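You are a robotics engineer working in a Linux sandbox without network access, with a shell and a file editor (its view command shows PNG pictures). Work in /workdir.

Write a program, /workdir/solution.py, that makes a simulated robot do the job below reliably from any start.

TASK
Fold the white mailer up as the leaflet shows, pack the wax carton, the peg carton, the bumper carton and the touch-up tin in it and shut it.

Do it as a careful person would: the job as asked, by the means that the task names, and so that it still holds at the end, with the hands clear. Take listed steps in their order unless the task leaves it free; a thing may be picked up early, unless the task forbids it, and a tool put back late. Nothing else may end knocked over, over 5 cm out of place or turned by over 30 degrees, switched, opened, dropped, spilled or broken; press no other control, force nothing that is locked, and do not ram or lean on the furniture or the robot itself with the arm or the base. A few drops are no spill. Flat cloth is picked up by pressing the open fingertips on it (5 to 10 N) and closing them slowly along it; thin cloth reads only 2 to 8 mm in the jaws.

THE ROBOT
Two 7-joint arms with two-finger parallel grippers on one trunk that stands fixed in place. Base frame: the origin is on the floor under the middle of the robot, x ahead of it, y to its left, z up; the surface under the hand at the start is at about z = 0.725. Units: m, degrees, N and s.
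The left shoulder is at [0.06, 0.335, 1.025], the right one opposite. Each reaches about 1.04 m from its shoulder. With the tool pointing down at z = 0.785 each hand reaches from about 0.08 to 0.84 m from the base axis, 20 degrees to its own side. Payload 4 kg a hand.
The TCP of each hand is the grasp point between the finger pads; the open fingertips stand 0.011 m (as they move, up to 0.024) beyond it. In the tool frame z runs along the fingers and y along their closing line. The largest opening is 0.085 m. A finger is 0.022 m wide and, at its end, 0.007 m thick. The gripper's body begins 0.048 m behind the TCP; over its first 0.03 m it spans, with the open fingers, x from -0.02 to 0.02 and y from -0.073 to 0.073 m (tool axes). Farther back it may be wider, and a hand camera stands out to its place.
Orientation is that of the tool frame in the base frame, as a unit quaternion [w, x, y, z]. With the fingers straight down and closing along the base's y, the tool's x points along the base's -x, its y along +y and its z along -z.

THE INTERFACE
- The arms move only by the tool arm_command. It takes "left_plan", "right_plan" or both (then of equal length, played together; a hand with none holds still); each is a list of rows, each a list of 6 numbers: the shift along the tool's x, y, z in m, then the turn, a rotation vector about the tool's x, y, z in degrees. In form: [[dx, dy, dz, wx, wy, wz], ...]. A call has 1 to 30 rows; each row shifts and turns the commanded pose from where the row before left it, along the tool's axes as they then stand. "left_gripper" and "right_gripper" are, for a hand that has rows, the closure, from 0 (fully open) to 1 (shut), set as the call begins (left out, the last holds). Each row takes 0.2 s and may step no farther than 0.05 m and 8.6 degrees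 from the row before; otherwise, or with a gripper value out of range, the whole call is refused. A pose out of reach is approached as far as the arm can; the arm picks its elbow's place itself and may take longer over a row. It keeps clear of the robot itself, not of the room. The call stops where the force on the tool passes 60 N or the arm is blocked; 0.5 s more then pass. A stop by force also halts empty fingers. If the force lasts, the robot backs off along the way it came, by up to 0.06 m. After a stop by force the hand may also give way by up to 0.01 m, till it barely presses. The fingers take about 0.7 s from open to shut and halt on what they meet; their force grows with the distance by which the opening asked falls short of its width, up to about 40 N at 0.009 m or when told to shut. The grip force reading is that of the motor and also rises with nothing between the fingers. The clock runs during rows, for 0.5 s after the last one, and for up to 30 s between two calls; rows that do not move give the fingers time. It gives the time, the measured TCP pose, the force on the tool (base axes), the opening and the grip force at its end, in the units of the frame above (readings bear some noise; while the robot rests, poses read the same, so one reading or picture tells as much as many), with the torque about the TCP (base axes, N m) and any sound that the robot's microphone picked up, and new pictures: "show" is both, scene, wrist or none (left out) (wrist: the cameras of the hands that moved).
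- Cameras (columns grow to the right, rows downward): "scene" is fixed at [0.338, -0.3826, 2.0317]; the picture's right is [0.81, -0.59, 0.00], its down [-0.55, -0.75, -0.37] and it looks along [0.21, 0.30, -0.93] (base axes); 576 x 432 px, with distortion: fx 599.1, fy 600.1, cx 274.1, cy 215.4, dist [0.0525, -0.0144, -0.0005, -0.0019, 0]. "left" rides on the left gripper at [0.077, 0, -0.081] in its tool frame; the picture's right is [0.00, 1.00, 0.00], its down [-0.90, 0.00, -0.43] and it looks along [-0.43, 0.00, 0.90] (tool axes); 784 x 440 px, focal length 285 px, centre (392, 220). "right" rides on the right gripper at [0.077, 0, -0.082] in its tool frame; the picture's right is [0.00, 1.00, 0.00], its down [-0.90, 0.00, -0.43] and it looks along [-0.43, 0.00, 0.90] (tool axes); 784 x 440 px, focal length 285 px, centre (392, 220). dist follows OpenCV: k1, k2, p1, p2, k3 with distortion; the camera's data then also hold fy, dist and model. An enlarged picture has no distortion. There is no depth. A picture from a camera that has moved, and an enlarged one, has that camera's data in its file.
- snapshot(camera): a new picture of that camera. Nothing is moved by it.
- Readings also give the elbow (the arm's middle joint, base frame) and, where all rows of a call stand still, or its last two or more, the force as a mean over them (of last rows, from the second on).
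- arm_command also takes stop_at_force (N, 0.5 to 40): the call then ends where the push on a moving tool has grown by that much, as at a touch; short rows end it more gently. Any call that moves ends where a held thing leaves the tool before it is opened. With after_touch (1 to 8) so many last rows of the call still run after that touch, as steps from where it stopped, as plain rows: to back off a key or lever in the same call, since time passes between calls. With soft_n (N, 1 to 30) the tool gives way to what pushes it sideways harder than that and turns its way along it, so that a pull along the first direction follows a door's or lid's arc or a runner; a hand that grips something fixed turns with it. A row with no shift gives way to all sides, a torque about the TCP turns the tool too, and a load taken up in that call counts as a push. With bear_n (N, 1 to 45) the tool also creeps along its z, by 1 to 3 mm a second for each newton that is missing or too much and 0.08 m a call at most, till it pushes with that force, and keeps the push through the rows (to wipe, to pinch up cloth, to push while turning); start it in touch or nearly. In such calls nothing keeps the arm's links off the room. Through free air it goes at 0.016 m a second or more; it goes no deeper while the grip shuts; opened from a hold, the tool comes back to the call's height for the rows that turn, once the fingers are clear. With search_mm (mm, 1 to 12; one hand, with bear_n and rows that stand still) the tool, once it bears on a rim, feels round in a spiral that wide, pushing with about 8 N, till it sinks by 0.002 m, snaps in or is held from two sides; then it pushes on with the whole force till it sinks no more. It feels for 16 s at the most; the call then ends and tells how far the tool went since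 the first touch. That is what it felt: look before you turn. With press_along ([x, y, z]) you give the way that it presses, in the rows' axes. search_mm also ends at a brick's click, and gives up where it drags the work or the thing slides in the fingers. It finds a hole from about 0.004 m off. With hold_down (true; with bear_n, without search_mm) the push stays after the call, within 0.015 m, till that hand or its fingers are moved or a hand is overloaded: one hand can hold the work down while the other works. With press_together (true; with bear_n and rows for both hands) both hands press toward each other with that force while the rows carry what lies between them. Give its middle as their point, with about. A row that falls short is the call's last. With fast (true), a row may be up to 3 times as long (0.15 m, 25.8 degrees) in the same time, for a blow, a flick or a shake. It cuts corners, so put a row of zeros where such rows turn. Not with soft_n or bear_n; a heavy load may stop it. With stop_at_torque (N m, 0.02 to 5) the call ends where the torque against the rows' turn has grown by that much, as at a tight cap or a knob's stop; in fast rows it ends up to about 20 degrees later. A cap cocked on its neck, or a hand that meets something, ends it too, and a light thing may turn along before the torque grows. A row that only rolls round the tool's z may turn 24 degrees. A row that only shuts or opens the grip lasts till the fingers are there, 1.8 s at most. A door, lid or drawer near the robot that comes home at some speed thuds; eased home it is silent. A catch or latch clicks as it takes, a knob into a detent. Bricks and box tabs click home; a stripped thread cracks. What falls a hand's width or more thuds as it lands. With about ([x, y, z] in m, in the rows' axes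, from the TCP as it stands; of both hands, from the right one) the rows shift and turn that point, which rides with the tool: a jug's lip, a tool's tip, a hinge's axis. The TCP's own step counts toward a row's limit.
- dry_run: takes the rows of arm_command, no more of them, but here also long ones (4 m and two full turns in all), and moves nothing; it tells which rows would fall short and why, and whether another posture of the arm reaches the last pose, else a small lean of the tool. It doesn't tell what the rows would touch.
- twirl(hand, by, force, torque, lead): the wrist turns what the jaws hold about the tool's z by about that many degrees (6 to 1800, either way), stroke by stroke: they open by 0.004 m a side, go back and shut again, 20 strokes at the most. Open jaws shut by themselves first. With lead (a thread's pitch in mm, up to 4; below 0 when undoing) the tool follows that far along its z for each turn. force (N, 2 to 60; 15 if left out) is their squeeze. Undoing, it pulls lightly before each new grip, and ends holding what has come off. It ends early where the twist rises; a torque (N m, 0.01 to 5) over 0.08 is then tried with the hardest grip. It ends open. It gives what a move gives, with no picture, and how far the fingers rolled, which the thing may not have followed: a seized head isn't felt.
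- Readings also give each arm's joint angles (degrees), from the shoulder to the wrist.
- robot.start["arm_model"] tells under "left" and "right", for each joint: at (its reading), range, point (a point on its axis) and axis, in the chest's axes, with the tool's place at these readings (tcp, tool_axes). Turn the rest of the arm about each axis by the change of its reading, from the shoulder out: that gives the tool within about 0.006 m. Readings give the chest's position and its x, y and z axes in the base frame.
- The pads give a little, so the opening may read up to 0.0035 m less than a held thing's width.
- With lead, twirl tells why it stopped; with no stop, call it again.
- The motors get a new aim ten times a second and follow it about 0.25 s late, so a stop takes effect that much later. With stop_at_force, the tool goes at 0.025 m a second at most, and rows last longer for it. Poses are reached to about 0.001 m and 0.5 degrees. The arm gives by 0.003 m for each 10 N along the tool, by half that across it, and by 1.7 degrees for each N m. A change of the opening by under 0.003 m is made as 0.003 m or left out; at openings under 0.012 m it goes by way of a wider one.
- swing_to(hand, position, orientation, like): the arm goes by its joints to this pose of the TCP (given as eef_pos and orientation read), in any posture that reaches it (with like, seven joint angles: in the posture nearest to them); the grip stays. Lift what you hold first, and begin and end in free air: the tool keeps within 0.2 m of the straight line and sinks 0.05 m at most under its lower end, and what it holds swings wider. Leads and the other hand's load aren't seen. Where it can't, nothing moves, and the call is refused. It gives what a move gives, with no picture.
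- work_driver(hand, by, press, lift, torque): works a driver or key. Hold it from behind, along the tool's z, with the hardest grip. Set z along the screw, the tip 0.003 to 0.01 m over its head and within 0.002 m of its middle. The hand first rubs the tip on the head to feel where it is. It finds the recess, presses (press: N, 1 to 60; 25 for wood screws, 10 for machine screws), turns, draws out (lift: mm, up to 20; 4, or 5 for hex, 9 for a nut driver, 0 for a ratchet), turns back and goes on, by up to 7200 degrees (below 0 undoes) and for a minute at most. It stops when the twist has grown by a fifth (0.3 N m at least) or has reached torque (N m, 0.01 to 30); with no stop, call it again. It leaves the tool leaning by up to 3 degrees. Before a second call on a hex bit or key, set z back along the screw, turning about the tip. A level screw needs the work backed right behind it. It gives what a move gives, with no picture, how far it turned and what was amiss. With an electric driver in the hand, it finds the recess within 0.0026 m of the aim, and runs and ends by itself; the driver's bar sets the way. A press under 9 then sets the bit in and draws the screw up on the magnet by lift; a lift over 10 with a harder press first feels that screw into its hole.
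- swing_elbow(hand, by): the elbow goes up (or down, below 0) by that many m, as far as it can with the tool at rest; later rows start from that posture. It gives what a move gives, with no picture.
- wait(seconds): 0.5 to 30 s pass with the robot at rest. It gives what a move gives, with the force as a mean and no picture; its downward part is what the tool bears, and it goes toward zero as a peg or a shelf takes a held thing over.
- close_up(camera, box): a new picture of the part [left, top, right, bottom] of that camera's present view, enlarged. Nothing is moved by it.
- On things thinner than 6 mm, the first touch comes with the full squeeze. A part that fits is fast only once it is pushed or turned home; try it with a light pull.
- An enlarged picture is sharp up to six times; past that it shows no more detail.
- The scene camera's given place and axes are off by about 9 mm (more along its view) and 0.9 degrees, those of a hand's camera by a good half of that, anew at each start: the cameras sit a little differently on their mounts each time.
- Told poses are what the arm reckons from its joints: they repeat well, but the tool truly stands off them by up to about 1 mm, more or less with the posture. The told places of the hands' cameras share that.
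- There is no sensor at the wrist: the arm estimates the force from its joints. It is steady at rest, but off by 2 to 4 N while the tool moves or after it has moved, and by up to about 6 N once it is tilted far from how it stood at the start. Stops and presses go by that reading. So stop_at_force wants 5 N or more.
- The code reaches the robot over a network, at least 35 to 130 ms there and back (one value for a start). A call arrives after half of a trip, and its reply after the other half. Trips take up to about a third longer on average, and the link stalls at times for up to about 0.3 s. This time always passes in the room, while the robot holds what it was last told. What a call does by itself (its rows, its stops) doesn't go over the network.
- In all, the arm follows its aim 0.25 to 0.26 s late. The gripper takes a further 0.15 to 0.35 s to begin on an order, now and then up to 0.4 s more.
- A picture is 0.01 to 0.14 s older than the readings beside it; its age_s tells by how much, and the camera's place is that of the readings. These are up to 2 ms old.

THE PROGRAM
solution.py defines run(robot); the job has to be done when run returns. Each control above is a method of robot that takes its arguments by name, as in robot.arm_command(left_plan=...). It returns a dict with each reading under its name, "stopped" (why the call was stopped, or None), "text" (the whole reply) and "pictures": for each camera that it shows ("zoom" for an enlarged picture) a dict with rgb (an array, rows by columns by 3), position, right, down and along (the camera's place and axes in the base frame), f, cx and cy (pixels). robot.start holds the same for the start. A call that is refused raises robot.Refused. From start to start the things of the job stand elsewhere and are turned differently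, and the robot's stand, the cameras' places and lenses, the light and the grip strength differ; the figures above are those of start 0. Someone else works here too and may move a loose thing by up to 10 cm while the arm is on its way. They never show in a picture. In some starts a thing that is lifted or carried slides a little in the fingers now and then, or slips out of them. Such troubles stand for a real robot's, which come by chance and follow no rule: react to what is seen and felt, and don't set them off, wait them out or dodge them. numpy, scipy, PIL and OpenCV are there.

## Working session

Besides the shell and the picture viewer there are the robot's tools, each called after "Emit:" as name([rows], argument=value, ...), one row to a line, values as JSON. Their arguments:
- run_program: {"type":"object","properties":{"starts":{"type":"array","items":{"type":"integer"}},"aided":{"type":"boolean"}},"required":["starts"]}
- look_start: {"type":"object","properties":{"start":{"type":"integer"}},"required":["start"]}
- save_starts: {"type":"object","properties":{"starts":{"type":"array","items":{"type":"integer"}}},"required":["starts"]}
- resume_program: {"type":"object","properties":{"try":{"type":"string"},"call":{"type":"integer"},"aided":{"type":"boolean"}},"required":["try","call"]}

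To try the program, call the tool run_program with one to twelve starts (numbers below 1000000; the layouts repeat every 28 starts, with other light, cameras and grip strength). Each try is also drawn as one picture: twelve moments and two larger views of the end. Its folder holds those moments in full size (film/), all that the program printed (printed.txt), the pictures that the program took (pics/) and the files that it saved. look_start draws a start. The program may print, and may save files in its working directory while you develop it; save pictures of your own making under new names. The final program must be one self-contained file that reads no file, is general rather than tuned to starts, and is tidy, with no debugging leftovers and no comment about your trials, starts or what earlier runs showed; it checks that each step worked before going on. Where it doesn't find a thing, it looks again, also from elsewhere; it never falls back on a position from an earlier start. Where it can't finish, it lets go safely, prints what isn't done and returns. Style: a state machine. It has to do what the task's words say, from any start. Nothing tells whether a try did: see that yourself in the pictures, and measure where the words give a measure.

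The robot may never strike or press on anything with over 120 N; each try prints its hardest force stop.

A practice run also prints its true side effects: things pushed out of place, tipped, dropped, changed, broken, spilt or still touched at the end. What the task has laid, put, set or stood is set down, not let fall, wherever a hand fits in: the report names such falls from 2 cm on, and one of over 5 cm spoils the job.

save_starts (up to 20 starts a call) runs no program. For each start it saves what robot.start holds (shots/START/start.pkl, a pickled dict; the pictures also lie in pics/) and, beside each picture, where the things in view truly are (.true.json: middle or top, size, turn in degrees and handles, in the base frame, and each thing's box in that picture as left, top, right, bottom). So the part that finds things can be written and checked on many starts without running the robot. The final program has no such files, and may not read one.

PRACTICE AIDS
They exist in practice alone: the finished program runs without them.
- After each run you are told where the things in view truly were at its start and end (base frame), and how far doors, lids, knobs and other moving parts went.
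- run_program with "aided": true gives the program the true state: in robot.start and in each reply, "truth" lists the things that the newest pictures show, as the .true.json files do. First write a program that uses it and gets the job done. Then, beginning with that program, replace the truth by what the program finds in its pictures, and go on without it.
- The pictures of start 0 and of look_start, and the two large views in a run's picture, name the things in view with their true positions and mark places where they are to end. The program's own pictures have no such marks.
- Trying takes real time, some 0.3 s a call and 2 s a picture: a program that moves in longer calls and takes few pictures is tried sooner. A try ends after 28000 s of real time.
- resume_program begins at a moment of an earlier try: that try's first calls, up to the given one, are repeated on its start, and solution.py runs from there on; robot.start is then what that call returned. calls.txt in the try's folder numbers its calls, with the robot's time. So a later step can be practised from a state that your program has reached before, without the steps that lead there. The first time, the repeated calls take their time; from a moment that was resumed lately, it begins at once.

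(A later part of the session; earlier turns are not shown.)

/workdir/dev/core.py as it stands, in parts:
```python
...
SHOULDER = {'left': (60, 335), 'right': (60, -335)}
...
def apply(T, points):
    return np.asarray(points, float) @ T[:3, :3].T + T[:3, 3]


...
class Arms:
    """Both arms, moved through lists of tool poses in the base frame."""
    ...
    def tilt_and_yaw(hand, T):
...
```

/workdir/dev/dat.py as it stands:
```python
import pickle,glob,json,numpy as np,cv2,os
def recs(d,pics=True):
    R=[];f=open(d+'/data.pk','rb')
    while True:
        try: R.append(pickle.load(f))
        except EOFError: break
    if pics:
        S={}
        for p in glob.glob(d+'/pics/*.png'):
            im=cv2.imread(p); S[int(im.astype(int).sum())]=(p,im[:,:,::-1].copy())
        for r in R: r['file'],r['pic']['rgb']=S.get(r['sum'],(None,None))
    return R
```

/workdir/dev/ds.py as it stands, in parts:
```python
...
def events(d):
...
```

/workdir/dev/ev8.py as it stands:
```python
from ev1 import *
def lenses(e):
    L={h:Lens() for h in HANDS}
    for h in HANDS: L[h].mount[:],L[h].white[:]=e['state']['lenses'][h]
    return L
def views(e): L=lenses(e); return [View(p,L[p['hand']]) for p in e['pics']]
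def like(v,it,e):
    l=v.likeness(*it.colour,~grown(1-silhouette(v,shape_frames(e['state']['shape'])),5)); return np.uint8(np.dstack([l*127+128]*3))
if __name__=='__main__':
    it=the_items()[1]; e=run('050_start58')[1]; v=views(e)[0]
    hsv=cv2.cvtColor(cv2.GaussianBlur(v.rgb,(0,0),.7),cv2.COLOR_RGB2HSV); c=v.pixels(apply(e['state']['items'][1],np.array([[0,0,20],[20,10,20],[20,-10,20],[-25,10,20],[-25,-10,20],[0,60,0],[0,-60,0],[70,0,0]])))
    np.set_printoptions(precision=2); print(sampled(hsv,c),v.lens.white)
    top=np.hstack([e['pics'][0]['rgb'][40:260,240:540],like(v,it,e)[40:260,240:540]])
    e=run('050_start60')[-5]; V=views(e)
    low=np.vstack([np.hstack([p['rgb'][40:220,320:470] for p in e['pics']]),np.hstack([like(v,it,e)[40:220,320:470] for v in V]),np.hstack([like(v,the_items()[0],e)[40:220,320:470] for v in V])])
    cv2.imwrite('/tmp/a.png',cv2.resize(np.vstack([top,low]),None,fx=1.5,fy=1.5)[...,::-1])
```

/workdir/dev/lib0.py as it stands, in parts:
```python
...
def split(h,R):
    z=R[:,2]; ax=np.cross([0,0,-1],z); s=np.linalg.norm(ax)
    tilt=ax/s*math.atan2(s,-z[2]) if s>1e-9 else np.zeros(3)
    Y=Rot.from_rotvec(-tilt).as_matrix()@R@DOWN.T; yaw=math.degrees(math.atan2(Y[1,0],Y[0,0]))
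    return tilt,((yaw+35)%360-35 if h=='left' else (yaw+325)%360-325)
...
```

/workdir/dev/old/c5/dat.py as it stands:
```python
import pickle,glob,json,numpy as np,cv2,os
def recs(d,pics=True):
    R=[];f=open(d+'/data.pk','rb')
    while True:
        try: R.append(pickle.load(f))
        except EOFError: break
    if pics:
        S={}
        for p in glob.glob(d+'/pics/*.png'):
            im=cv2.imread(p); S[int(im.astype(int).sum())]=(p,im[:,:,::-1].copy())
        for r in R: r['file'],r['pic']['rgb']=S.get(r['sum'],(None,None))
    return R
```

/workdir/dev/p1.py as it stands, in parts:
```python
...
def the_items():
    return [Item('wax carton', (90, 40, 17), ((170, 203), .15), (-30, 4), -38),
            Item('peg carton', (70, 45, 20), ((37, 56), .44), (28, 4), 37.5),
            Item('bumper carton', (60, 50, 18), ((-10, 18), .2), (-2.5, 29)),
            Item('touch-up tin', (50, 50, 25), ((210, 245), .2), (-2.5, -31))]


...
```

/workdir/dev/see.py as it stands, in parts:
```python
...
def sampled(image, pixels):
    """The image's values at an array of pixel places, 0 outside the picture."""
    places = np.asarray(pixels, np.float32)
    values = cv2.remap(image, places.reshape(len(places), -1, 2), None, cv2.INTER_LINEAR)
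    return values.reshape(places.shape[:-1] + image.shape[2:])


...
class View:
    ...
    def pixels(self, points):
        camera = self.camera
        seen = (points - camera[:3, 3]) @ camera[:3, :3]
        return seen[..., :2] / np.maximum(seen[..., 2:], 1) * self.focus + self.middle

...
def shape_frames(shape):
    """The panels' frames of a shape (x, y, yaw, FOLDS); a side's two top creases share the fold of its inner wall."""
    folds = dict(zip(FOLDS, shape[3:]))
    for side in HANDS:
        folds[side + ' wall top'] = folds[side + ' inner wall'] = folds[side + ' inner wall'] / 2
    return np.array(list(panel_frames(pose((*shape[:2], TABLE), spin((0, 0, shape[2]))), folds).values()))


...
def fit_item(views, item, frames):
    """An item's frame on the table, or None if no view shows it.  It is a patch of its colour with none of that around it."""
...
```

```bash
cd /workdir/runs; cat 051_start58/log.txt | cut -c1-260 | head -40; ls 051_start58/pics | head -50; cat ../dev/ds.py ../dev/ev9.py
```

```text
== find the mailer and the four things 1
   swing left [-45.7, 27.4, -36.5, 103.4, -36.9, 61.6, 128.3]
   swing right [-46.0, 25.3, -35.3, 106.3, -39.3, 60.5, 129.5]
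45 SURVEY 548.9 -69.0 -117.7 q0.90/0 | true 550 -70 -118 wax(814,140,136) peg(495,252,133) bum(776,-392,71) tou(533,-357,0)
== set aside the peg carton 1
!! TROUBLE the peg carton is no longer where it was
== get on (the peg carton is no longer where it was) 1
   swing left [-45.8, 27.9, -36.9, 103.0, -36.4, 61.7, 127.9]
   swing right [-46.7, 25.5, -36.1, 106.2, -39.0, 60.5, 129.2]
101 LOOK 549.1 -68.9 -117.7 q0.88/1 | true 550 -70 -118
== set aside the peg carton 2
!! TROUBLE the peg carton is no longer where it was
== get on (the peg carton is no longer where it was) 2
   swing left [-46.1, 27.8, -37.1, 103.2, -36.7, 61.6, 127.9]
   swing right [-46.6, 25.5, -36.2, 106.0, -38.7, 60.4, 129.0]
156 LOOK 549.2 -68.8 -117.7 q0.88/1 | true 550 -70 -118
== set aside the peg carton 3
!! TROUBLE the peg carton is no longer where it was
== get on (the peg carton is no longer where it was) 3
   swing left [-46.1, 27.9, -37.3, 103.0, -36.2, 61.7, 127.9]
   swing right [-46.5, 25.5, -36.2, 106.1, -38.7, 60.4, 128.7]
212 LOOK 549.0 -68.7 -117.7 q0.88/1 | true 550 -70 -118
== set aside the peg carton 4
!! TROUBLE the peg carton is no longer where it was
== get on (the peg carton is no longer where it was) 4
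   swing left [-45.9, 27.7, -37.0, 103.2, -36.5, 61.4, 127.9]
   swing right [-46.5, 25.6, -36.2, 106.1, -38.7, 60.4, 129.0]
267 LOOK 549.2 -68.9 -117.7 q0.88/1 | true 550 -70 -118
== set aside the peg carton 5
!! TROUBLE the peg carton is no longer where it was
== get on (the peg carton is no longer where it was) 5
   swing left [-46.0, 27.9, -37.2, 103.0, -36.4, 61.7, 127.6]
   swing right [-46.3, 25.4, -35.8, 106.1, -38.9, 60.5, 128.9]
322 LOOK 549.1 -68.7 -117.7 q0.88/1 | true 550 -70 -118
== set aside the peg carton 6
!! TROUBLE the peg carton is no longer where it was
== get on (the peg carton is no longer where it was) 6
   swing left [-45.7, 27.7, -36.6, 103.1, -36.6, 61.9, 128.1]
   swing right [-46.3, 25.5, -35.7, 106.1, -39.1, 60.7, 129.3]
377 LOOK 549.1 -68.7 -117.7 q0.88/1 | true 550 -70 -118
000_left.json
000_left.png
000_right.json
000_right.png
000_scene.json
000_scene.png
005_left.json
005_left.png
006_right.json
006_right.png
009_left.json
009_left.png
010_right.json
010_right.png
012_left.json
012_left.png
013_right.json
013_right.png
021_left.json
021_left.png
022_right.json
022_right.png
024_left.json
024_left.png
026_right.json
026_right.png
029_left.json
029_left.png
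031_left.json
031_left.png
037_left.json
037_left.png
038_right.json
038_right.png
041_left.json
041_left.png
042_right.json
042_right.png
047_left.json
047_left.png
048_right.json
048_right.png
051_left.json
051_left.png
052_right.json
052_right.png
054_left.json
054_left.png
055_right.json
055_right.png
"""Collect the recorded pictures of runs into /tmp/ds/RUN.pk: a list of events (tag, t, pictures, truth)."""
import sys,pickle,os
from dat import *
os.makedirs('/tmp/ds',exist_ok=True)
def events(d):
    E=[]; f=open(d+'/states.pk','rb')
    for r in recs(d):
        if not E or E[-1]['id']!=r['tag']:
            w=r['tag'].split(); E.append(dict(id=r['tag'],tag=' '.join([w[0]]+w[2:]),t=r['t'],pics=[],truth={}))
            try: E[-1]['state']=pickle.load(f)
            except EOFError: pass
        E[-1]['truth'].update({t['name']:t for t in r['truth'] or []})
        if r['pic']['rgb'] is not None: E[-1]['pics'].append(dict(r['pic'],hand=r['camera'],file=r['file'],tool=r['tool'][r['camera']]))
    return E
if __name__=='__main__':
    for n in sys.argv[1:]:
        E=events('/workdir/runs/'+n); pickle.dump(E,open(f"/tmp/ds/{n}.pk",'wb')); print(n,len(E),' '.join(e['tag'][0]+str(len(e['pics'])) for e in E))
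from ev8 import *
items=the_items()
for n in sys.argv[1:]:
    E=run(n); print('\n'+n); truth={}
    for i,e in enumerate(E):
        truth.update(e['truth']); sh=e['state']['shape']
        if i==0: bias=sh[:2]-truth_pose(e)[:2]
        if e['tag']=='look' and (not E[i-1]['tag'].startswith('find') and i<len(E)-5 or i==len(E)-1): continue
        V=views(e); o=[]
        for it in items:
            if e['tag'].startswith('find') and it.name not in e['tag']: continue
            DBG['peaks']=[]; F=fit_item(V,it,shape_frames(sh)); t=truth[it.name]
            if F is None or len(DBG['peaks'])>1: o.append(f"{it.name[:3]} {F is not None} {DBG['peaks']}"); continue
            d=F[:2,3]-np.array(t['centre'][:2])*1000-bias[:2]; w=0 if it.round else (yaw_of(F)-t['yaw']+90)%180-90
            if max(abs(d))>3.5 or abs(w)>3.5 or DBG['peaks'][0][1]<.45 or DBG['peaks'][0][2]>1.05: o.append(f"{it.name[:3]} {d[0]:.0f},{d[1]:.0f},{w:.0f} {DBG['peaks'][0][1]:.2f} {DBG['peaks'][0][2]:.2f}")
        if o: print(f"[{i}{e['tag'][0]}",*o,end='] ')
```

```bash
cd /workdir/dev; cat ev8.py dat.py; cat > /tmp/t58.py <<'E'
import sys; sys.path.insert(0,'/workdir/dev')
from ev8 import *
import ds
E=ds.events('/workdir/runs/051_start58')
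print([ (e['tag'],len(e['pics'])) for e in E][:6])
e=E[1]; items=the_items(); it=items[1]
V=views(e); sh=e['state']['shape']
print([p['file'] for p in e['pics']])
DBG['peaks']=[]; F=fit_item(V[:1],it,shape_frames(sh)); print(F,DBG['peaks'],DBG['item'])
E
python3 /tmp/t58.py
```

```text
from ev1 import *
def lenses(e):
    L={h:Lens() for h in HANDS}
    for h in HANDS: L[h].mount[:],L[h].white[:]=e['state']['lenses'][h]
    return L
def views(e): L=lenses(e); return [View(p,L[p['hand']]) for p in e['pics']]
def like(v,it,e):
    l=v.likeness(*it.colour,~grown(1-silhouette(v,shape_frames(e['state']['shape'])),5)); return np.uint8(np.dstack([l*127+128]*3))
if __name__=='__main__':
    it=the_items()[1]; e=run('050_start58')[1]; v=views(e)[0]
    hsv=cv2.cvtColor(cv2.GaussianBlur(v.rgb,(0,0),.7),cv2.COLOR_RGB2HSV); c=v.pixels(apply(e['state']['items'][1],np.array([[0,0,20],[20,10,20],[20,-10,20],[-25,10,20],[-25,-10,20],[0,60,0],[0,-60,0],[70,0,0]])))
    np.set_printoptions(precision=2); print(sampled(hsv,c),v.lens.white)
    top=np.hstack([e['pics'][0]['rgb'][40:260,240:540],like(v,it,e)[40:260,240:540]])
    e=run('050_start60')[-5]; V=views(e)
    low=np.vstack([np.hstack([p['rgb'][40:220,320:470] for p in e['pics']]),np.hstack([like(v,it,e)[40:220,320:470] for v in V]),np.hstack([like(v,the_items()[0],e)[40:220,320:470] for v in V])])
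    cv2.imwrite('/tmp/a.png',cv2.resize(np.vstack([top,low]),None,fx=1.5,fy=1.5)[...,::-1])
import pickle,glob,json,numpy as np,cv2,os
def recs(d,pics=True):
    R=[];f=open(d+'/data.pk','rb')
    while True:
        try: R.append(pickle.load(f))
        except EOFError: break
    if pics:
        S={}
        for p in glob.glob(d+'/pics/*.png'):
            im=cv2.imread(p); S[int(im.astype(int).sum())]=(p,im[:,:,::-1].copy())
        for r in R: r['file'],r['pic']['rgb']=S.get(r['sum'],(None,None))
    return R
[('survey', 10), ('find peg carton', 1), ('find peg carton', 11), ('look', 4), ('find peg carton', 1), ('find peg carton', 11)]
['/workdir/runs/051_start58/pics/029_left.png']
[[ -0.7  -0.7   0.  496.1]
 [  0.7  -0.7   0.  251.3]
 [  0.    0.    1.  725. ]
 [  0.    0.    0.    1. ]] [(array([492., 248.]), np.float64(0.53), np.float64(-1.04))] [(np.float64(3775.1294117647058), np.float64(7136.698039215686))]
```

```bash
cd /workdir/dev; cat > /tmp/t58.py <<'E'
import sys; sys.path.insert(0,'/workdir/dev')
from ev8 import *
import ds
E=ds.events('/workdir/runs/051_start58')
items=the_items(); it=items[1]; ims=[]
for e in E[1:3]:
    V=views(e); sh=e['state']['shape']
    DBG['peaks']=[]; F=fit_item(V[:1],it,shape_frames(sh)); print(F,DBG['peaks'],DBG['item'])
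    ims.append(np.hstack([e['pics'][0]['rgb'][:,200:600],like(V[0],it,e)[:,200:600]]))
cv2.imwrite('/tmp/a.png',cv2.resize(np.vstack(ims),None,fx=.8,fy=.8)[...,::-1])
E
python3 /tmp/t58.py
```

```text
[[ -0.7  -0.7   0.  496.1]
 [  0.7  -0.7   0.  251.3]
 [  0.    0.    1.  725. ]
 [  0.    0.    0.    1. ]] [(array([492., 248.]), np.float64(0.53), np.float64(-1.04))] [(np.float64(3775.1294117647058), np.float64(7136.698039215686))]
None [(array([508., 232.]), np.float64(0.28), np.float64(-3.06)), (array([380., 476.]), np.float64(0.0), np.float64(nan)), (array([544., 576.]), np.float64(0.0), np.float64(-inf))] [(np.float64(0.0), np.float64(2175.717647058824))]sol:1103: RuntimeWarning: invalid value encountered in scalar divide
sol:1103: RuntimeWarning: divide by zero encountered in scalar divide
```

View /tmp/a.png

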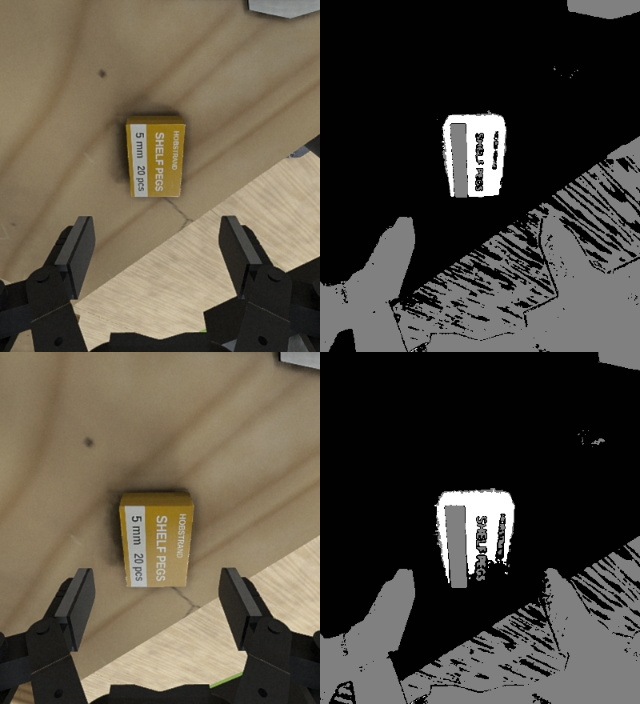

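```bash
cd /workdir/dev; cat > /tmp/t58.py <<'E'
import sys; sys.path.insert(0,'/workdir/dev')
from ev8 import *
import ds,glob
np.set_printoptions(precision=2,suppress=True,linewidth=200)
items=the_items(); it=items[1]
for d in sorted(glob.glob('/workdir/runs/05[01]_*')):
    E=ds.events(d); pickle.dump(E,open(f"/tmp/ds/{d.split('/')[-1]}.pk",'wb'))
    es=[e for e in E if e['tag']=='find peg carton'][:2]
    for e in es[1:]:
        v=views(e)[0]; F=es[0]['state']['items'][1]
        hsv=cv2.cvtColor(cv2.GaussianBlur(v.rgb,(0,0),.7),cv2.COLOR_RGB2HSV)
        g=np.array([(x,y,20) for x in range(-30,31,2) for y in range(-18,19,2)]); c=sampled(hsv,v.pixels(apply(F,g))); c=c[c[:,1]>.3]
        w=np.array([(x,y,0) for x in range(-60,61,3) for y in (-50,-45,45,50)]); w=sampled(hsv,v.pixels(apply(F,w))); w=w[w[:,2]>.25]
        P=lambda a:np.percentile(a,[10,50,90])
        print(d[-7:],'peg h',P(c[:,0]).round(),'s',P(c[:,1]),'c',P(c[:,1]*c[:,2]),'| wood h',P(w[:,0]).round(),'s',P(w[:,1]),'c',P(w[:,1]*w[:,2]))
E
python3 /tmp/t58.py
```

```text
start57 peg h [42. 44. 44.] s [0.43 0.87 0.89] c [0.46 0.86 0.87] | wood h [34. 35. 36.] s [0.31 0.33 0.33] c [0.27 0.28 0.3 ]
start58 peg h [38. 39. 42.] s [0.39 0.47 0.75] c [0.35 0.41 0.6 ] | wood h [33. 34. 36.] s [0.3  0.34 0.37] c [0.24 0.25 0.27]
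start60 peg h [39. 41. 43.] s [0.4  0.66 0.77] c [0.34 0.52 0.7 ] | wood h [32. 33. 35.] s [0.32 0.34 0.37] c [0.24 0.28 0.3 ]
start58 peg h [38. 39. 42.] s [0.38 0.47 0.76] c [0.34 0.41 0.6 ] | wood h [33. 34. 36.] s [0.3  0.34 0.37] c [0.23 0.25 0.27]
start61 peg h [42. 43. 43.] s [0.41 0.76 0.81] c [0.37 0.63 0.68] | wood h [33. 34. 35.] s [0.33 0.34 0.37] c [0.23 0.25 0.27]
start62 peg h [40. 41. 42.] s [0.4  0.71 0.77] c [0.36 0.59 0.67] | wood h [32. 33. 35.] s [0.32 0.34 0.38] c [0.22 0.26 0.3 ]
start63 peg h [42. 43. 44.] s [0.45 0.79 0.85] c [0.4  0.67 0.75] | wood h [32. 34. 36.] s [0.32 0.34 0.39] c [0.25 0.27 0.29]
start64 peg h [43. 43. 44.] s [0.4  0.77 0.81] c [0.41 0.69 0.75] | wood h [32. 34. 36.] s [0.31 0.32 0.38] c [0.25 0.27 0.28]
start65 peg h [42. 44. 44.] s [0.42 0.9  0.92] c [0.48 0.93 1.01] | wood h [32. 33. 35.] s [0.33 0.34 0.38] c [0.31 0.32 0.33]
start66 peg h [39. 42. 43.] s [0.37 0.76 0.8 ] c [0.35 0.64 0.72] | wood h [32. 33. 35.] s [0.34 0.36 0.4 ] c [0.24 0.27 0.3 ]
start67 peg h [41. 44. 45.] s [0.44 0.89 0.93] c [0.45 0.88 0.91] | wood h [32. 34. 36.] s [0.32 0.34 0.37] c [0.29 0.3  0.32]
start69 peg h [39. 40. 44.] s [0.4  0.5  0.82] c [0.4  0.51 0.78] | wood h [33. 35. 36.] s [0.32 0.34 0.36] c [0.27 0.29 0.3 ]
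start70 peg h [41. 44. 45.] s [0.42 0.83 0.89] c [0.37 0.66 0.76] | wood h [33. 34. 36.] s [0.32 0.33 0.38] c [0.24 0.25 0.27]
start72 peg h [42. 43. 43.] s [0.45 0.8  0.84] c [0.46 0.79 0.82] | wood h [32. 34. 36.] s [0.33 0.35 0.38] c [0.28 0.31 0.33]
start73 peg h [40. 43. 44.] s [0.4  0.8  0.87] c [0.42 0.76 0.88] | wood h [32. 34. 36.] s [0.32 0.34 0.39] c [0.28 0.3  0.32]
```

```bash
cd /workdir/dev; cat > /tmp/j7.py <<'E'
import sys; sys.path.insert(0,'/workdir/dev')
from ev1 import *
import glob,json,re
R=[]
for d in sorted(glob.glob('/workdir/runs/05[01]_*')):
    A={round(a[0],1):a[1] for a in map(json.loads,open(d+'/aims.txt'))}
    for l in open(d+'/trace.txt'):
        w=l.split(); t=round(float(w[1]),1)
        if t not in A or 'out of' in l: continue
        for m in re.finditer(r' ([lr])\[([-\d,]+)\]',l):
            h='left' if m[1]=='l' else 'right'; T=np.array(A[t][h]); q=list(map(int,m[2].split(',')))
            ty=Arms.tilt_and_yaw(h,T); sg=1 if h=='left' else -1
            if np.linalg.norm(ty[:3])<10 and T[2,3]<760 and (abs(T[1,3])>230 or T[0,3]>700) and ty[3]*sg<100:
                v=T[:2,3]-SHOULDER[h]; az=math.degrees(math.atan2(v[1]*sg,v[0]))
                R.append((round(np.linalg.norm(v),-1),round(az),round(ty[3]*sg),q[6],q[1],q[2],q[4]))
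R=sorted(set(R)); S={}
for r in R: S[r[:3]]=r
for r in S.values(): print(*r,'->',r[3]+r[2]-r[1],end=' | ')
E
python3 /tmp/j7.py
```

```text
410.0 -14 48 51 82 -87 85 -> 113 | 420.0 -14 48 52 82 -87 84 -> 114 | 420.0 5 64 50 60 -60 77 -> 109 | 430.0 -13 51 65 56 -51 60 -> 129 | 430.0 -13 54 64 53 -46 56 -> 131 | 430.0 -12 57 62 53 -46 56 -> 131 | 430.0 -12 100 19 48 -38 55 -> 131 | 430.0 -11 99 19 49 -39 57 -> 129 | 430.0 -10 99 25 47 -33 50 -> 134 | 430.0 -10 100 23 49 -40 53 -> 133 | 430.0 -9 99 30 48 -36 48 -> 138 | 440.0 -13 51 67 56 -52 59 -> 131 | 440.0 -13 54 66 54 -47 55 -> 133 | 440.0 -12 57 64 53 -47 55 -> 133 | 440.0 -12 60 58 56 -51 60 -> 130 | 440.0 -11 98 16 52 -45 62 -> 125 | 440.0 -10 97 20 52 -45 61 -> 127 | 440.0 -10 98 24 49 -37 54 -> 132 | 440.0 -10 99 26 47 -33 51 -> 135 | 440.0 -9 98 30 49 -39 50 -> 137 | 440.0 -9 99 30 48 -36 48 -> 138 | 440.0 -8 97 27 52 -44 55 -> 132 | 440.0 -8 98 24 54 -48 58 -> 130 | 450.0 -12 60 59 57 -52 59 -> 131 | 450.0 -10 96 22 53 -45 60 -> 128 | 450.0 -10 97 23 51 -41 58 -> 130 | 450.0 -9 96 27 54 -47 57 -> 132 | 450.0 -9 97 25 51 -42 57 -> 131 | 450.0 -8 97 28 52 -44 54 -> 133 | 450.0 0 0 111 77 -81 90 -> 111 | 450.0 1 0 115 60 -59 78 -> 114 | 450.0 6 0 120 63 -65 80 -> 114 | 450.0 17 21 107 73 -76 87 -> 111 | 460.0 -10 82 50 55 -43 47 -> 142 | 460.0 -10 83 51 54 -41 45 -> 144 | 460.0 -9 81 43 62 -55 58 -> 133 | 460.0 -9 82 50 56 -43 48 -> 141 | 460.0 -9 83 50 54 -42 46 -> 142 | 460.0 -9 84 49 54 -42 46 -> 142 | 460.0 -8 44 86 54 -44 52 -> 138 | 460.0 -8 81 45 62 -56 58 -> 134 | 460.0 -8 82 52 56 -44 48 -> 142 | 460.0 -8 83 52 54 -41 45 -> 143 | 460.0 -8 84 50 54 -42 46 -> 142 | 460.0 -7 0 108 60 -59 77 -> 115 | 460.0 -6 80 51 56 -47 52 -> 137 | 460.0 4 0 120 64 -65 79 -> 116 | 470.0 -10 81 51 56 -44 48 -> 142 | 470.0 -9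 62 59 61 -56 63 -> 130 | 470.0 -9 81 51 56 -44 48 -> 141 | 470.0 -9 82 51 56 -43 47 -> 142 | 470.0 -8 44 87 54 -44 51 -> 139 | 470.0 -8 80 51 57 -47 51 -> 139 | 470.0 -8 81 52 57 -46 50 -> 141 | 470.0 -6 80 52 57 -47 51 -> 138 | 470.0 -3 51 68 55 -47 66 -> 122 | 470.0 18 66 67 65 -64 79 -> 115 | 480.0 -9 62 60 62 -57 62 -> 131 | 480.0 3 0 123 60 -58 74 -> 120 | 490.0 -9 8 102 60 -57 74 -> 119 | 490.0 0 0 117 76 -78 86 -> 117 | 490.0 1 0 122 62 -59 74 -> 121 | 490.0 4 0 126 62 -60 74 -> 122 | 490.0 7 47 80 60 -56 72 -> 120 | 500.0 -10 65 64 59 -49 54 -> 139 | 510.0 -2 35 98 64 -56 60 -> 135 | 510.0 5 97 37 63 -54 64 -> 129 | 520.0 -11 62 66 63 -54 56 -> 139 | 520.0 -2 35 99 64 -57 60 -> 136 | 520.0 2 -26 154 79 -80 84 -> 126 | 530.0 -9 52 74 68 -62 65 -> 135 | 530.0 -8 38 93 64 -54 58 -> 139 | 530.0 11 0 133 82 -83 88 -> 122 | 540.0 -11 -6 123 66 -61 73 -> 128 | 540.0 -11 52 73 70 -64 66 -> 136 | 540.0 -10 57 78 61 -46 50 -> 145 | 540.0 -8 26 100 72 -67 69 -> 134 | 540.0 -8 38 94 64 -54 57 -> 140 | 540.0 4 0 131 66 -62 72 -> 127 | 540.0 6 4 126 76 -75 83 -> 124 | 550.0 -10 23 108 65 -54 57 -> 141 | 550.0 -10 26 99 73 -68 70 -> 135 | 550.0 -10 57 79 61 -46 49 -> 146 | 550.0 -8 26 101 72 -67 68 -> 135 | 550.0 -2 -17 144 71 -68 76 -> 129 | 550.0 2 0 128 79 -79 86 -> 126 | 550.0 3 0 132 69 -65 74 -> 129 | 560.0 -10 23 109 66 -54 56 -> 142 | 560.0 -10 26 100 73 -69 70 -> 136 | 560.0 -1 21 109 65 -57 69 -> 131 | 560.0 1 82 59 61 -42 53 -> 140 | 560.0 2 0 129 81 -81 87 -> 127 | 560.0 14 0 142 84 -86 89 -> 128 | 570.0 -8 71 60 62 -43 55 -> 139 | 570.0 3 0 136 66 -59 68 -> 133 | 570.0 3 1 132 73 -70 78 -> 130 | 580.0 -4 30 110 70 -58 59 -> 144 | 580.0 -2 32 100 64 -53 66 -> 134 | 580.0 2 0 137 68 -60 69 -> 135 | 580.0 2 1 132 77 -75 81 -> 131 | 580.0 3 0 138 68 -60 69 -> 135 | 580.0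 4 -4 139 81 -81 86 -> 131 | 580.0 4 0 135 76 -74 80 -> 131 | 590.0 -5 -22 153 73 -68 73 -> 136 | 590.0 -5 18 122 71 -59 61 -> 145 | 590.0 -4 30 110 70 -58 59 -> 144 | 590.0 6 0 138 80 -79 84 -> 132 | 600.0 -5 18 123 71 -60 60 -> 146 | 610.0 -10 25 112 71 -57 59 -> 147 | 620.0 5 0 144 72 -64 70 -> 139 | 630.0 -8 25 116 76 -65 65 -> 149 | 640.0 -9 54 92 72 -52 52 -> 155 | 640.0 -8 25 116 76 -65 65 -> 149 | 640.0 -3 0 140 71 -58 64 -> 143 | 640.0 2 0 146 72 -59 65 -> 144 | 650.0 -6 18 128 77 -63 63 -> 152 | 660.0 -14 20 122 74 -54 54 -> 156 | 660.0 -12 18 124 78 -64 64 -> 154 | 660.0 -11 43 94 70 -49 59 -> 148 | 660.0 -6 18 129 77 -63 63 -> 153 | 660.0 -4 0 142 73 -58 65 -> 146 | 660.0 -3 0 144 71 -55 61 -> 147 | 660.0 1 75 77 70 -46 54 -> 151 | 660.0 3 24 121 79 -72 79 -> 142 | 660.0 11 12 142 81 -76 80 -> 143 | 670.0 -14 23 123 75 -51 51 -> 160 | 670.0 -13 20 125 76 -56 56 -> 158 | 670.0 -13 84 68 73 -38 38 -> 165 | 670.0 -13 85 70 76 -39 38 -> 168 | 670.0 -4 0 145 73 -57 63 -> 149 | 670.0 -3 0 141 81 -76 80 -> 144 | 670.0 -1 0 143 82 -79 83 -> 144 | 680.0 -17 21 123 76 -49 49 -> 161 | 680.0 -17 25 118 77 -52 53 -> 160 | 680.0 -14 83 71 78 -43 42 -> 168 | 680.0 -14 84 71 76 -38 37 -> 169 | 680.0 -14 85 70 76 -39 38 -> 169 | 680.0 -13 83 72 78 -43 42 -> 168 | 680.0 -13 84 71 76 -38 37 -> 168 | 690.0 -18 26 120 77 -48 47 -> 164 | 690.0 -17 21 124 76 -49 49 -> 162 | 690.0 -17 25 119 77 -53 52 -> 161 | 690.0 -15 82 72 80 -47 46 -> 169 | 690.0 -14 82 72 80 -48 46 -> 168 | 690.0 -14 83 71 79 -45 44 -> 168 | 690.0 -4 0 144 83 -79 83 -> 148 | 690.0 -4 2 141 81 -75 79 -> 147 | 690.0 0 0 147 83 -78 81 -> 147 | 690.0 5 0 154 82 -76 80 -> 149 | 700.0 -18 23 122 82 -67 66 -> 163 | 700.0 2 5 147 82 -74 78 -> 150 | 710.0 -1 9 141 82 -74 79 -> 151 | 730.0 -11 17 131 79 -57 63 -> 159 | 730.0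 -9 58 95 80 -52 60 -> 162 | 730.0 -3 43 112 83 -68 75 -> 158 | 
```

```bash
cd /workdir/runs; grep -A42 "== roll the left side in 1" 051_start69/log.txt | cut -c1-200; echo; grep -B8 -A8 "TROUBLE stopped" 051_start66/log.txt | cut -c1-260;  grep -B8 -A8 "TROUBLE stopped" 051_start70/log.txt | cut -c1-260
```

```text
== roll the left side in 1
  566 ear | r:w2.9/20 
  568 swung | r:w2.9/20 d[1,-3,-5] F[-1,4,10] 
  569 upright | r:w3.2/20 d[1,-1,-5] F[0,-3,10] 
  578 90 | l:w32.6 r:w2.9/20 d[1,-1,-5] F[0,-2,11] 
  581 200 | l:w32.6 r:w2.9/20 d[1,-2,-6] F[-1,1,12] 
  590 72 | l:w71.7 r:w2.9/19 d[1,-1,-5] F[-1,0,13] 
  595 120 | l:w60.5 r:w2.9/20 d[1,-1,-6] F[-2,2,12] 
  596 130 | l:w50.9 r:w2.9/20 d[1,-2,-6] F[-1,2,12] 
  597 140 | l:w43.2 r:w2.9/20 d[1,-2,-6] F[-1,2,12] 
  598 150 | l:w37.8 r:w2.9/20 d[1,-2,-6] F[-1,2,12] 
  600 160 | l:w30.1 r:w2.9/20 d[1,-2,-6] F[-1,2,12] 
  601 170 | l:w20.5/4 d[3,-1,-2] F[-3,0,6] r:w2.9/20 d[1,-2,-6] F[-1,2,12] 
  602 180 | l:w10.9/5 d[2,-1,-3] F[-1,-1,7] r:w2.9/20 d[1,-2,-6] F[-1,2,12] 
STOP stopped in row 4 (left hand): the held thing left the tool; the commanded pose i
  606 leant | l:w9.3/24 r:w3.2/20 d[1,-2,-6] F[0,1,11] 
  607 palm 12 | l:w9.3/25 d[1,0,-3] F[-4,-1,5] r:w2.9/20 d[1,-2,-5] F[-1,1,10] 
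  608 palm 4 | l:w9.3/25 d[1,0,-11] F[-7,-6,21] r:w2.9/20 d[1,-2,-5] F[-1,2,9] 
  609 palm -4 | l:w9.3/24 d[1,0,-18] F[-9,-10,34] r:w2.9/20 d[1,-2,-5] F[-1,2,9] 
  610 palm -12 | l:w9.3/25 d[1,-1,-24] F[-11,-11,46] r:w2.9/20 d[1,-2,-5] F[-1,2,9] 
  615 left | l:w9.3/25 d[1,-1,-24] F[-12,-10,47] r:w41.9 
  616 latch -12 0 | l:w9.3/25 d[1,-1,-24] F[-12,-9,46] r:w41.9 
  618 latch 10 0 | l:w9.3/25 r:w41.9 
  620 latch 10 13 | l:w13.4 r:w41.9 
  622 latch -12 13 | l:w13.1 d[-2,0,-23] F[-6,-8,44] r:w41.9 
  623 latch -12 0 | l:w11.2/25 d[-2,0,-23] F[-6,-4,48] r:w41.9 
  625 latch 10 0 | l:w9.3/24 r:w41.9 
  627 latch 10 13 | l:w13.1 r:w41.9 
  629 latch -12 13 | l:w13.4 d[-3,0,-21] F[-3,-7,42] r:w41.9 click, click
  633 left | l:w42.2 r:w41.9 
642 LOOK 500.8 0.4 -93.0 q0.83/1 BW=87 L=-21 LFE=90 LBE=90 LOW=89 LIW=180 ROW=36 | true 502 0 -93
== roll the right side in 1
  654 wall | l:w9.6/25 d[-1,0,-14] F[-3,-7,29] r:w32.3 
  659 90 | l:w9.6/24 d[-1,0,-14] F[-3,-7,28] r:w32.3 
  662 200 | l:w9.6/25 d[-1,0,-13] F[-2,-7,28] r:w32.3 
  672 72 | l:w9.6/26 d[-1,-1,-13] F[-1,-6,27] r:w72.3 
  676 120 | l:w9.6/25 d[-1,-1,-13] F[-1,-6,26] r:w60.8 
  677 130 | l:w9.6/25 d[-1,-1,-13] F[-1,-6,25] r:w50.6 
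  678 140 | l:w9.6/25 d[-1,-1,-13] F[-1,-6,25] r:w43.5 
  679 150 | l:w9.6/24 d[-1,-1,-12] F[-1,-6,25] r:w37.1 
STOP stopped in row 3 (right hand): the held thing left the tool; the commanded pose 
  683 160 | l:w9.6/25 d[0,-1,-12] F[-4,-5,24] r:w30.4 
  685 170 | l:w9.6/25 d[0,-1,-12] F[-4,-5,24] r:w24.3/17 d[1,1,-4] F[2,-2,6] 

  160 80 | l:w0.0/11 d[-4,-7,-21] F[1,0,38] r:w4.0/16 d[-1,-2,-3] 
  161 100 | l:w0.0/11 d[-4,-7,-21] F[1,1,38] r:w5.2/18 d[-2,-2,-9] F[2,2,13] 
  163 120 | l:w0.0/12 d[-4,-7,-21] F[1,1,38] r:w6.0/20 d[-2,1,-13] F[2,-3,23] 
  164 140 | l:w0.0/11 d[-4,-7,-21] F[1,1,38] r:w3.2/16 d[-2,3,-10] F[4,-4,18] 
  166 163 | l:w0.0/10 d[-4,-7,-21] F[1,1,38] r:w4.4/17 d[0,2,-12] F[4,-5,20] 
  170 100 | l:w0.0/11 d[-2,-4,-15] F[1,1,27] r:w3.2/16 F[2,-3,-6] 
  173 straight | l:w0.0/11 d[-2,-4,-15] F[1,1,28] r:w3.2/16 
STOP stopped in row 1 (left hand): the force on the tool passed its limit at 60 N (th
!! TROUBLE stopped in row 1 (left hand): the force on the tool passed its limit at 60 N (the readings are from after the stop); the commanded pose is now the measured one
== get on (stopped in row 1 (left hand): the force on the tool passed its limit at 60 N (the readings are from after the stop); the commanded pose is now the measured one) 1
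197 LOOK 500.7 12.0 -92.0 q0.89/2 BW=80 L=-16 LBE=-28 RBE=-28 RLW=8 | true 501 10 -92
== raise the front wall 1
  212 held | l:w32.0 r:w0.0/16 d[3,-7,-20] F[1,5,32] 
  214 table | l:w32.0 r:w0.0/16 d[3,-7,-20] F[1,5,32] 
  216 bite | l:w32.0 d[1,5,1] F[0,-6,1] r:w0.0/15 d[3,-7,-20] F[1,5,32] 
  219 edge | l:w32.0 d[2,3,1] F[1,-7,-1] r:w0.0/16 d[3,-8,-20] F[1,5,32] 
  230 peak | l:w33.2/4 d[0,4,-9] F[-1,-12,19] r:w0.0/16 d[3,-8,-20] F[1,6,32] 
  249 80 | l:w0.0/14 d[-4,-6,-21] F[3,3,38] r:w4.0/18 d[-1,-2,-4] F[1,4,4] 
  251 100 | l:w0.0/13 d[-4,-6,-21] F[3,4,37] r:w5.2/21 d[-2,-2,-10] F[0,3,16] 
  253 120 | l:w0.0/13 d[-4,-6,-21] F[3,4,37] r:w5.2/21 d[-2,0,-14] F[4,-2,23] 
  254 140 | l:w0.0/13 d[-4,-6,-21] F[3,4,37] r:w3.2/18 d[-2,2,-11] F[5,-3,18] 
  256 163 | l:w0.0/13 d[-4,-6,-21] F[3,4,37] r:w4.8/20 d[-1,1,-12] F[2,-5,22] 
  260 100 | l:w0.0/13 d[-2,-3,-14] F[0,2,27] r:w3.2/19 
  263 straight | l:w0.0/13 d[-2,-3,-15] F[0,2,28] r:w3.2/18 
STOP stopped in row 1 (left hand): the force on the tool passed its limit at 60 N (th
!! TROUBLE stopped in row 1 (left hand): the force on the tool passed its limit at 60 N (the readings are from after the stop); the commanded pose is now the measured one
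== get on (stopped in row 1 (left hand): the force on the tool passed its limit at 60 N (the readings are from after the stop); the commanded pose is now the measured one) 1
288 LOOK 501.6 4.0 -91.0 q0.92/2 BW=79 L=-16 LBE=-26 RBE=-26 RLW=9 | true 502 3 -91
== raise the front wall 1
  304 held | l:w31.6 r:w0.0/18 d[4,-7,-20] F[1,6,33] 
  307 table | l:w31.6 r:w0.0/18 d[4,-7,-20] F[1,6,33] 
  309 bite | l:w31.6 d[1,5,1] F[1,-9,1] r:w0.0/18 d[3,-7,-20] F[2,6,33] 
  312 edge | l:w31.6 d[1,3,2] F[1,-6,-2] r:w0.0/19 d[3,-7,-20] F[2,6,33] 
  324 peak | l:w33.2 d[0,3,-8] F[-2,-11,20] r:w0.0/19 d[3,-7,-20] F[1,7,32] 
```

```bash
cd /workdir/runs; for r in 051_start66 051_start70; do grep -B6 -A3 -m1 "passed its limit" $r/trace.txt | cut -c1-330; n=$(grep -m1 "passed its limit" $r/trace.txt | cut -d' ' -f1); sed -n "$((n-1)),$((n+3))p" $r/calls.txt | cut -c1-500; done; grep -l "passed its limit" */trace.txt | while read f; do echo $f $(grep "passed its limit" $f | cut -d' ' -f2,3,4 | tr '\n' ' '); done | tail -30
```

```text
99 164.4 arm_c r[-60,107,-82,104,28,38,87] right joints allow a turn about the tool's z of: [340.0, -110.0]
100 166.0 arm_c r[-63,112,-80,106,34,37,91] right joints allow a turn about the tool's z of: [350.0, -100.0]
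101 167.0 arm_c l[11,55,-48,122,108,50,45] left joints allow a turn about the tool's z of: [210.0, -250.0]
102 169.8 arm_c r[-51,96,-80,92,16,41,64] right joints allow a turn about the tool's z of: [300.0, -150.0]
103 172.8 arm_c r[-38,100,-92,66,22,79,98] right joints allow a turn about the tool's z of: [320.0, -90.0]
104 174.8 arm_c r[-48,99,-83,83,15,51,70] right joints allow a turn about the tool's z of: [300.0, -140.0]
105 175.7 arm_c r[-48,99,-84,83,17,51,69] right joints allow a turn about the tool's z of: [300.0, -140.0] stops so far: 1, the hardest at 60 N stopped in row 1 (left hand): the force on the tool passed its limit at 60 N (the readings are from after the stop); the commanded pose is now the measured one
106 176.7 arm_c l[11,55,-48,122,107,50,45] left joints allow a turn about the tool's z of: [210.0, -250.0] stops so far: 1, the hardest at 60 N
107 177.9 arm_c l[11,55,-48,122,107,49,45] left joints allow a turn about the tool's z of: [210.0, -230.0] stops so far: 1, the hardest at 60 N
108 179.9 arm_c l[11,55,-48,122,107,49,46] left joints allow a turn about the tool's z of: [210.0, -230.0] stops so far: 1, the hardest at 60 N
104 174.8 s arm_command
105 175.7 s arm_command
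106 176.7 s arm_command
107 177.9 s arm_command
108 179.9 s arm_command
135 254.3 arm_c r[-60,113,-90,103,40,45,77] right joints allow a turn about the tool's z of: [340.0, -110.0]
136 256.0 arm_c r[-63,116,-85,105,41,42,85] right joints allow a turn about the tool's z of: [350.0, -100.0]
137 257.0 arm_c l[19,50,-36,122,106,40,40] left joints allow a turn about the tool's z of: [210.0, -230.0]
138 259.9 arm_c r[-51,99,-85,90,24,45,58] right joints allow a turn about the tool's z of: [300.0, -140.0]
139 262.9 arm_c r[-37,103,-98,65,29,82,94] right joints allow a turn about the tool's z of: [320.0, -90.0]
140 264.7 arm_c r[-47,102,-89,82,23,54,65] right joints allow a turn about the tool's z of: [300.0, -130.0]
141 265.8 arm_c r[-48,102,-89,82,23,54,64] right joints allow a turn about the tool's z of: [300.0, -130.0] stops so far: 1, the hardest at 60 N stopped in row 1 (left hand): the force on the tool passed its limit at 60 N (the readings are from after the stop); the commanded pose is now the measured one
142 266.8 arm_c l[19,49,-36,122,107,40,40] left joints allow a turn about the tool's z of: [210.0, -230.0] stops so far: 1, the hardest at 60 N
143 268.1 arm_c l[19,49,-36,122,106,40,40] left joints allow a turn about the tool's z of: [210.0, -230.0] stops so far: 1, the hardest at 60 N
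144 270.6 arm_c l[19,49,-36,122,106,40,40] left joints allow a turn about the tool's z of: [210.0, -230.0] stops so far: 1, the hardest at 60 N
140 264.7 s arm_command
141 265.8 s arm_command
142 266.8 s arm_command
143 268.1 s arm_command
144 270.6 s arm_command
045_start31/trace.txt 169.4 arm_c r[-52,82,-67,104,-18,23,94]
047_start55/trace.txt 292.4 arm_c l[0,48,-29,112,65,10,106]
048_start55/trace.txt 291.2 arm_c l[-45,85,-71,105,59,30,152]
051_start66/trace.txt 175.7 arm_c r[-48,99,-84,83,17,51,69]
051_start70/trace.txt 265.8 arm_c r[-48,102,-89,82,23,54,64]
```

```bash
cd /workdir/runs; grep -E "has been moved|not in the fingers|no longer" */log.txt | grep TROUBLE | grep -v start58 | cut -c1-120; for d in 05[01]_*; do echo "$d: $(grep -E "LOOK" $d/log.txt | grep -oE "(wax|peg|bum|tou)@\([-0-9,]+\)" | tr '\n' ' ') $(grep -E 'LOOK' $d/log.txt | tail -1 | cut -c1-100)"; done; grep -h -E "^  [0-9]+ (down|up) " 051_start6[12]/log.txt | cut -c1-100
```

```text
041_start3/log.txt:!! TROUBLE the peg carton is not in the fingers
044_start31/log.txt:!! TROUBLE the wax carton is not in the fingers
047_start34/log.txt:!! TROUBLE the wax carton is not in the fingers
050_start57/log.txt:!! TROUBLE the bumper carton has been moved
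050_start60/log.txt:!! TROUBLE the wax carton has been moved
051_start70/log.txt:!! TROUBLE the wax carton has been moved
050_start57: wax@(-64,6,-91) peg@(69,6,92) bum@(-6,30,89) tou@(-1,-28,91) wax@(-63,5,-89) wax@(-63,5,-89) peg@(67,4,67) bum@(-3,28,88) tou@(0,-31,90)  970 LOOK 525.5 8.1 -89.6 q0.80/1 L=90 TF=90 | true 526 8 -90 LFE=90 LBE=90 TRUE peg[0.53, -0.055, 0.
050_start58:  381 LOOK 549.1 -68.8 -117.7 q0.88/1 | true 550 -70 -118
050_start60: wax@(-58,7,102) peg@(67,7,-86) bum@(-3,30,-91) peg@(73,4,-105) tou@(-3,-27,92) peg@(79,4,-93) wax@(-57,6,82) peg@(79,5,-90) bum@(-3,29,-92) tou@(-3,-29,92)  1005 LOOK 522.9 -2.9 -92.6 q0.87/1 L=90 TF=90 | true 524 -3 -92 LFE=90 TRUE peg[0.524, -0.066, 0.738
051_start58:  377 LOOK 549.1 -68.7 -117.7 q0.88/1 | true 550 -70 -118
051_start61: wax@(-68,3,92) peg@(61,6,-92) bum@(-3,33,-88) tou@(-4,-28,92) wax@(-66,2,91) peg@(62,5,-91) bum@(-3,32,-90) peg@(62,6,-91) tou@(-3,-30,92) wax@(-66,2,91) bum@(-3,32,-89)  926 LOOK 516.4 4.9 -91.6 q0.84/1 L=91 TF=85 | true 517 5 -92 LFE=90
051_start62: wax@(-67,7,-88) peg@(62,6,85) bum@(-3,29,93) tou@(-2,-32,92) wax@(-66,6,-90) bum@(-3,29,94) peg@(62,5,91) tou@(0,-33,92) wax@(-66,6,-89) bum@(-3,29,91)  984 LOOK 516.7 -2.7 -91.2 q0.84/1 L=90 TF=90 | true 517 -2 -91
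051_start63: wax@(-66,4,92) peg@(61,3,86)  782 LOOK 508.5 0.3 -88.7 q0.82/1 | true 511 0 -89 LFE=90
051_start64: wax@(-65,12,-89) peg@(65,12,89) bum@(-0,27,-88) tou@(1,-32,92) wax@(-65,11,-89) peg@(63,11,89) bum@(-2,27,-87) tou@(-2,-32,91)  1086 LOOK 521.9 -8.7 -91.2 q0.71/2 L=90 TF=90 | true 521 -7 -91
051_start65: wax@(-66,5,92) peg@(60,7,87) bum@(-3,29,90) tou@(-3,-33,88) tou@(-4,-33,88) wax@(-64,5,94) peg@(62,7,88) bum@(-3,30,91) tou@(-3,-34,88)  922 LOOK 521.5 10.2 -87.4 q0.82/1 L=90 TF=87 | true 522 10 -87
051_start66: wax@(-70,3,92) peg@(61,4,76) bum@(-3,32,-91) tou@(-7,-27,94) wax@(-66,2,89) peg@(59,2,83) bum@(-4,31,-92) tou@(-4,-30,94) wax@(-66,2,91)  955 LOOK 519.1 19.1 -94.6 q0.77/1 L=90 TF=90 | true 519 18 -95
051_start67: wax@(-71,4,-89) peg@(59,3,85) bum@(-3,29,91) wax@(-67,3,-89) tou@(-3,-31,91) wax@(-67,3,-89) bum@(-3,29,91) wax@(-71,3,-86) peg@(61,2,89) bum@(-4,29,91) tou@(-5,-32,91)  970 LOOK 516.5 7.8 -90.3 q0.93/1 L=90 TF=90 | true 516 6 -90
051_start69: wax@(-58,5,-98) peg@(55,6,-81) bum@(-3,29,-88) tou@(-3,-34,93) tou@(-0,-32,92) wax@(-57,3,-98) peg@(55,6,-81) bum@(-4,28,-88)  1088 LOOK 514.7 -0.5 -93.1 q0.86/1 L=90 TF=90 | true 515 0 -93 TRUE wax[0.52, 0.064, 0.736]178.0 TRU
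051_start70: wax@(-63,6,92) peg@(61,6,83) peg@(55,6,100)  904 LOOK 502.0 1.3 -91.9 q0.84/1 | true 503 1 -92 LFE=90 peg@(55,6,100) TRUE peg[0.505, -0.064, 0.73
051_start72: wax@(-66,6,93) peg@(62,6,89) bum@(-2,29,90) tou@(-2,-33,92) wax@(-65,5,92) peg@(61,5,89) bum@(-3,29,89) tou@(-1,-31,92)  980 LOOK 523.6 -3.0 -92.1 q0.83/1 L=90 TF=90 | true 524 -2 -92
051_start73: wax@(-70,6,-86) peg@(55,6,99) bum@(-2,29,-89) tou@(-3,-32,92) wax@(-67,5,-89) peg@(54,6,100) bum@(-3,28,-87) tou@(-1,-33,91) wax@(-67,5,-88) peg@(55,6,102)  923 LOOK 514.3 3.6 -90.6 q0.86/1 L=90 TF=90 | true 516 4 -90 LFE=90 LBE=90 TRUE peg[0.519, -0.06, 0.
  41 up | r:w49.2/12 
  47 down | r:w49.2/11 
  544 up | l:w39.6/12 
  553 down | l:w39.6/12 
  592 up | l:w44.4/12 
  608 down | l:w44.4/12 
  638 up | r:w49.2/12 
  648 down | r:w49.2/11 
  678 up | r:w49.2/20 
  687 down | r:w49.2/20 
  910 down | l:w60.0 r:w0.0/11 d[0,-5,-11] F[1,0,22] 
  55 up | l:w39.5/14 
  59 down | l:w39.5/14 
  74 up | l:w44.5/14 
  80 down | l:w44.5/14 
  615 up | l:w39.1/14 
  622 down | l:w39.1/13 
  652 up | l:w44.5/13 
  662 down | l:w44.5/14 
  691 up | r:w49.2/13 
  700 down | r:w49.2/13 
  727 up | r:w49.2/17 
  736 down | r:w49.2/17 
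  968 down | l:w60.4 r:w0.0/25 d[2,-5,-12] F[0,0,25] 
```

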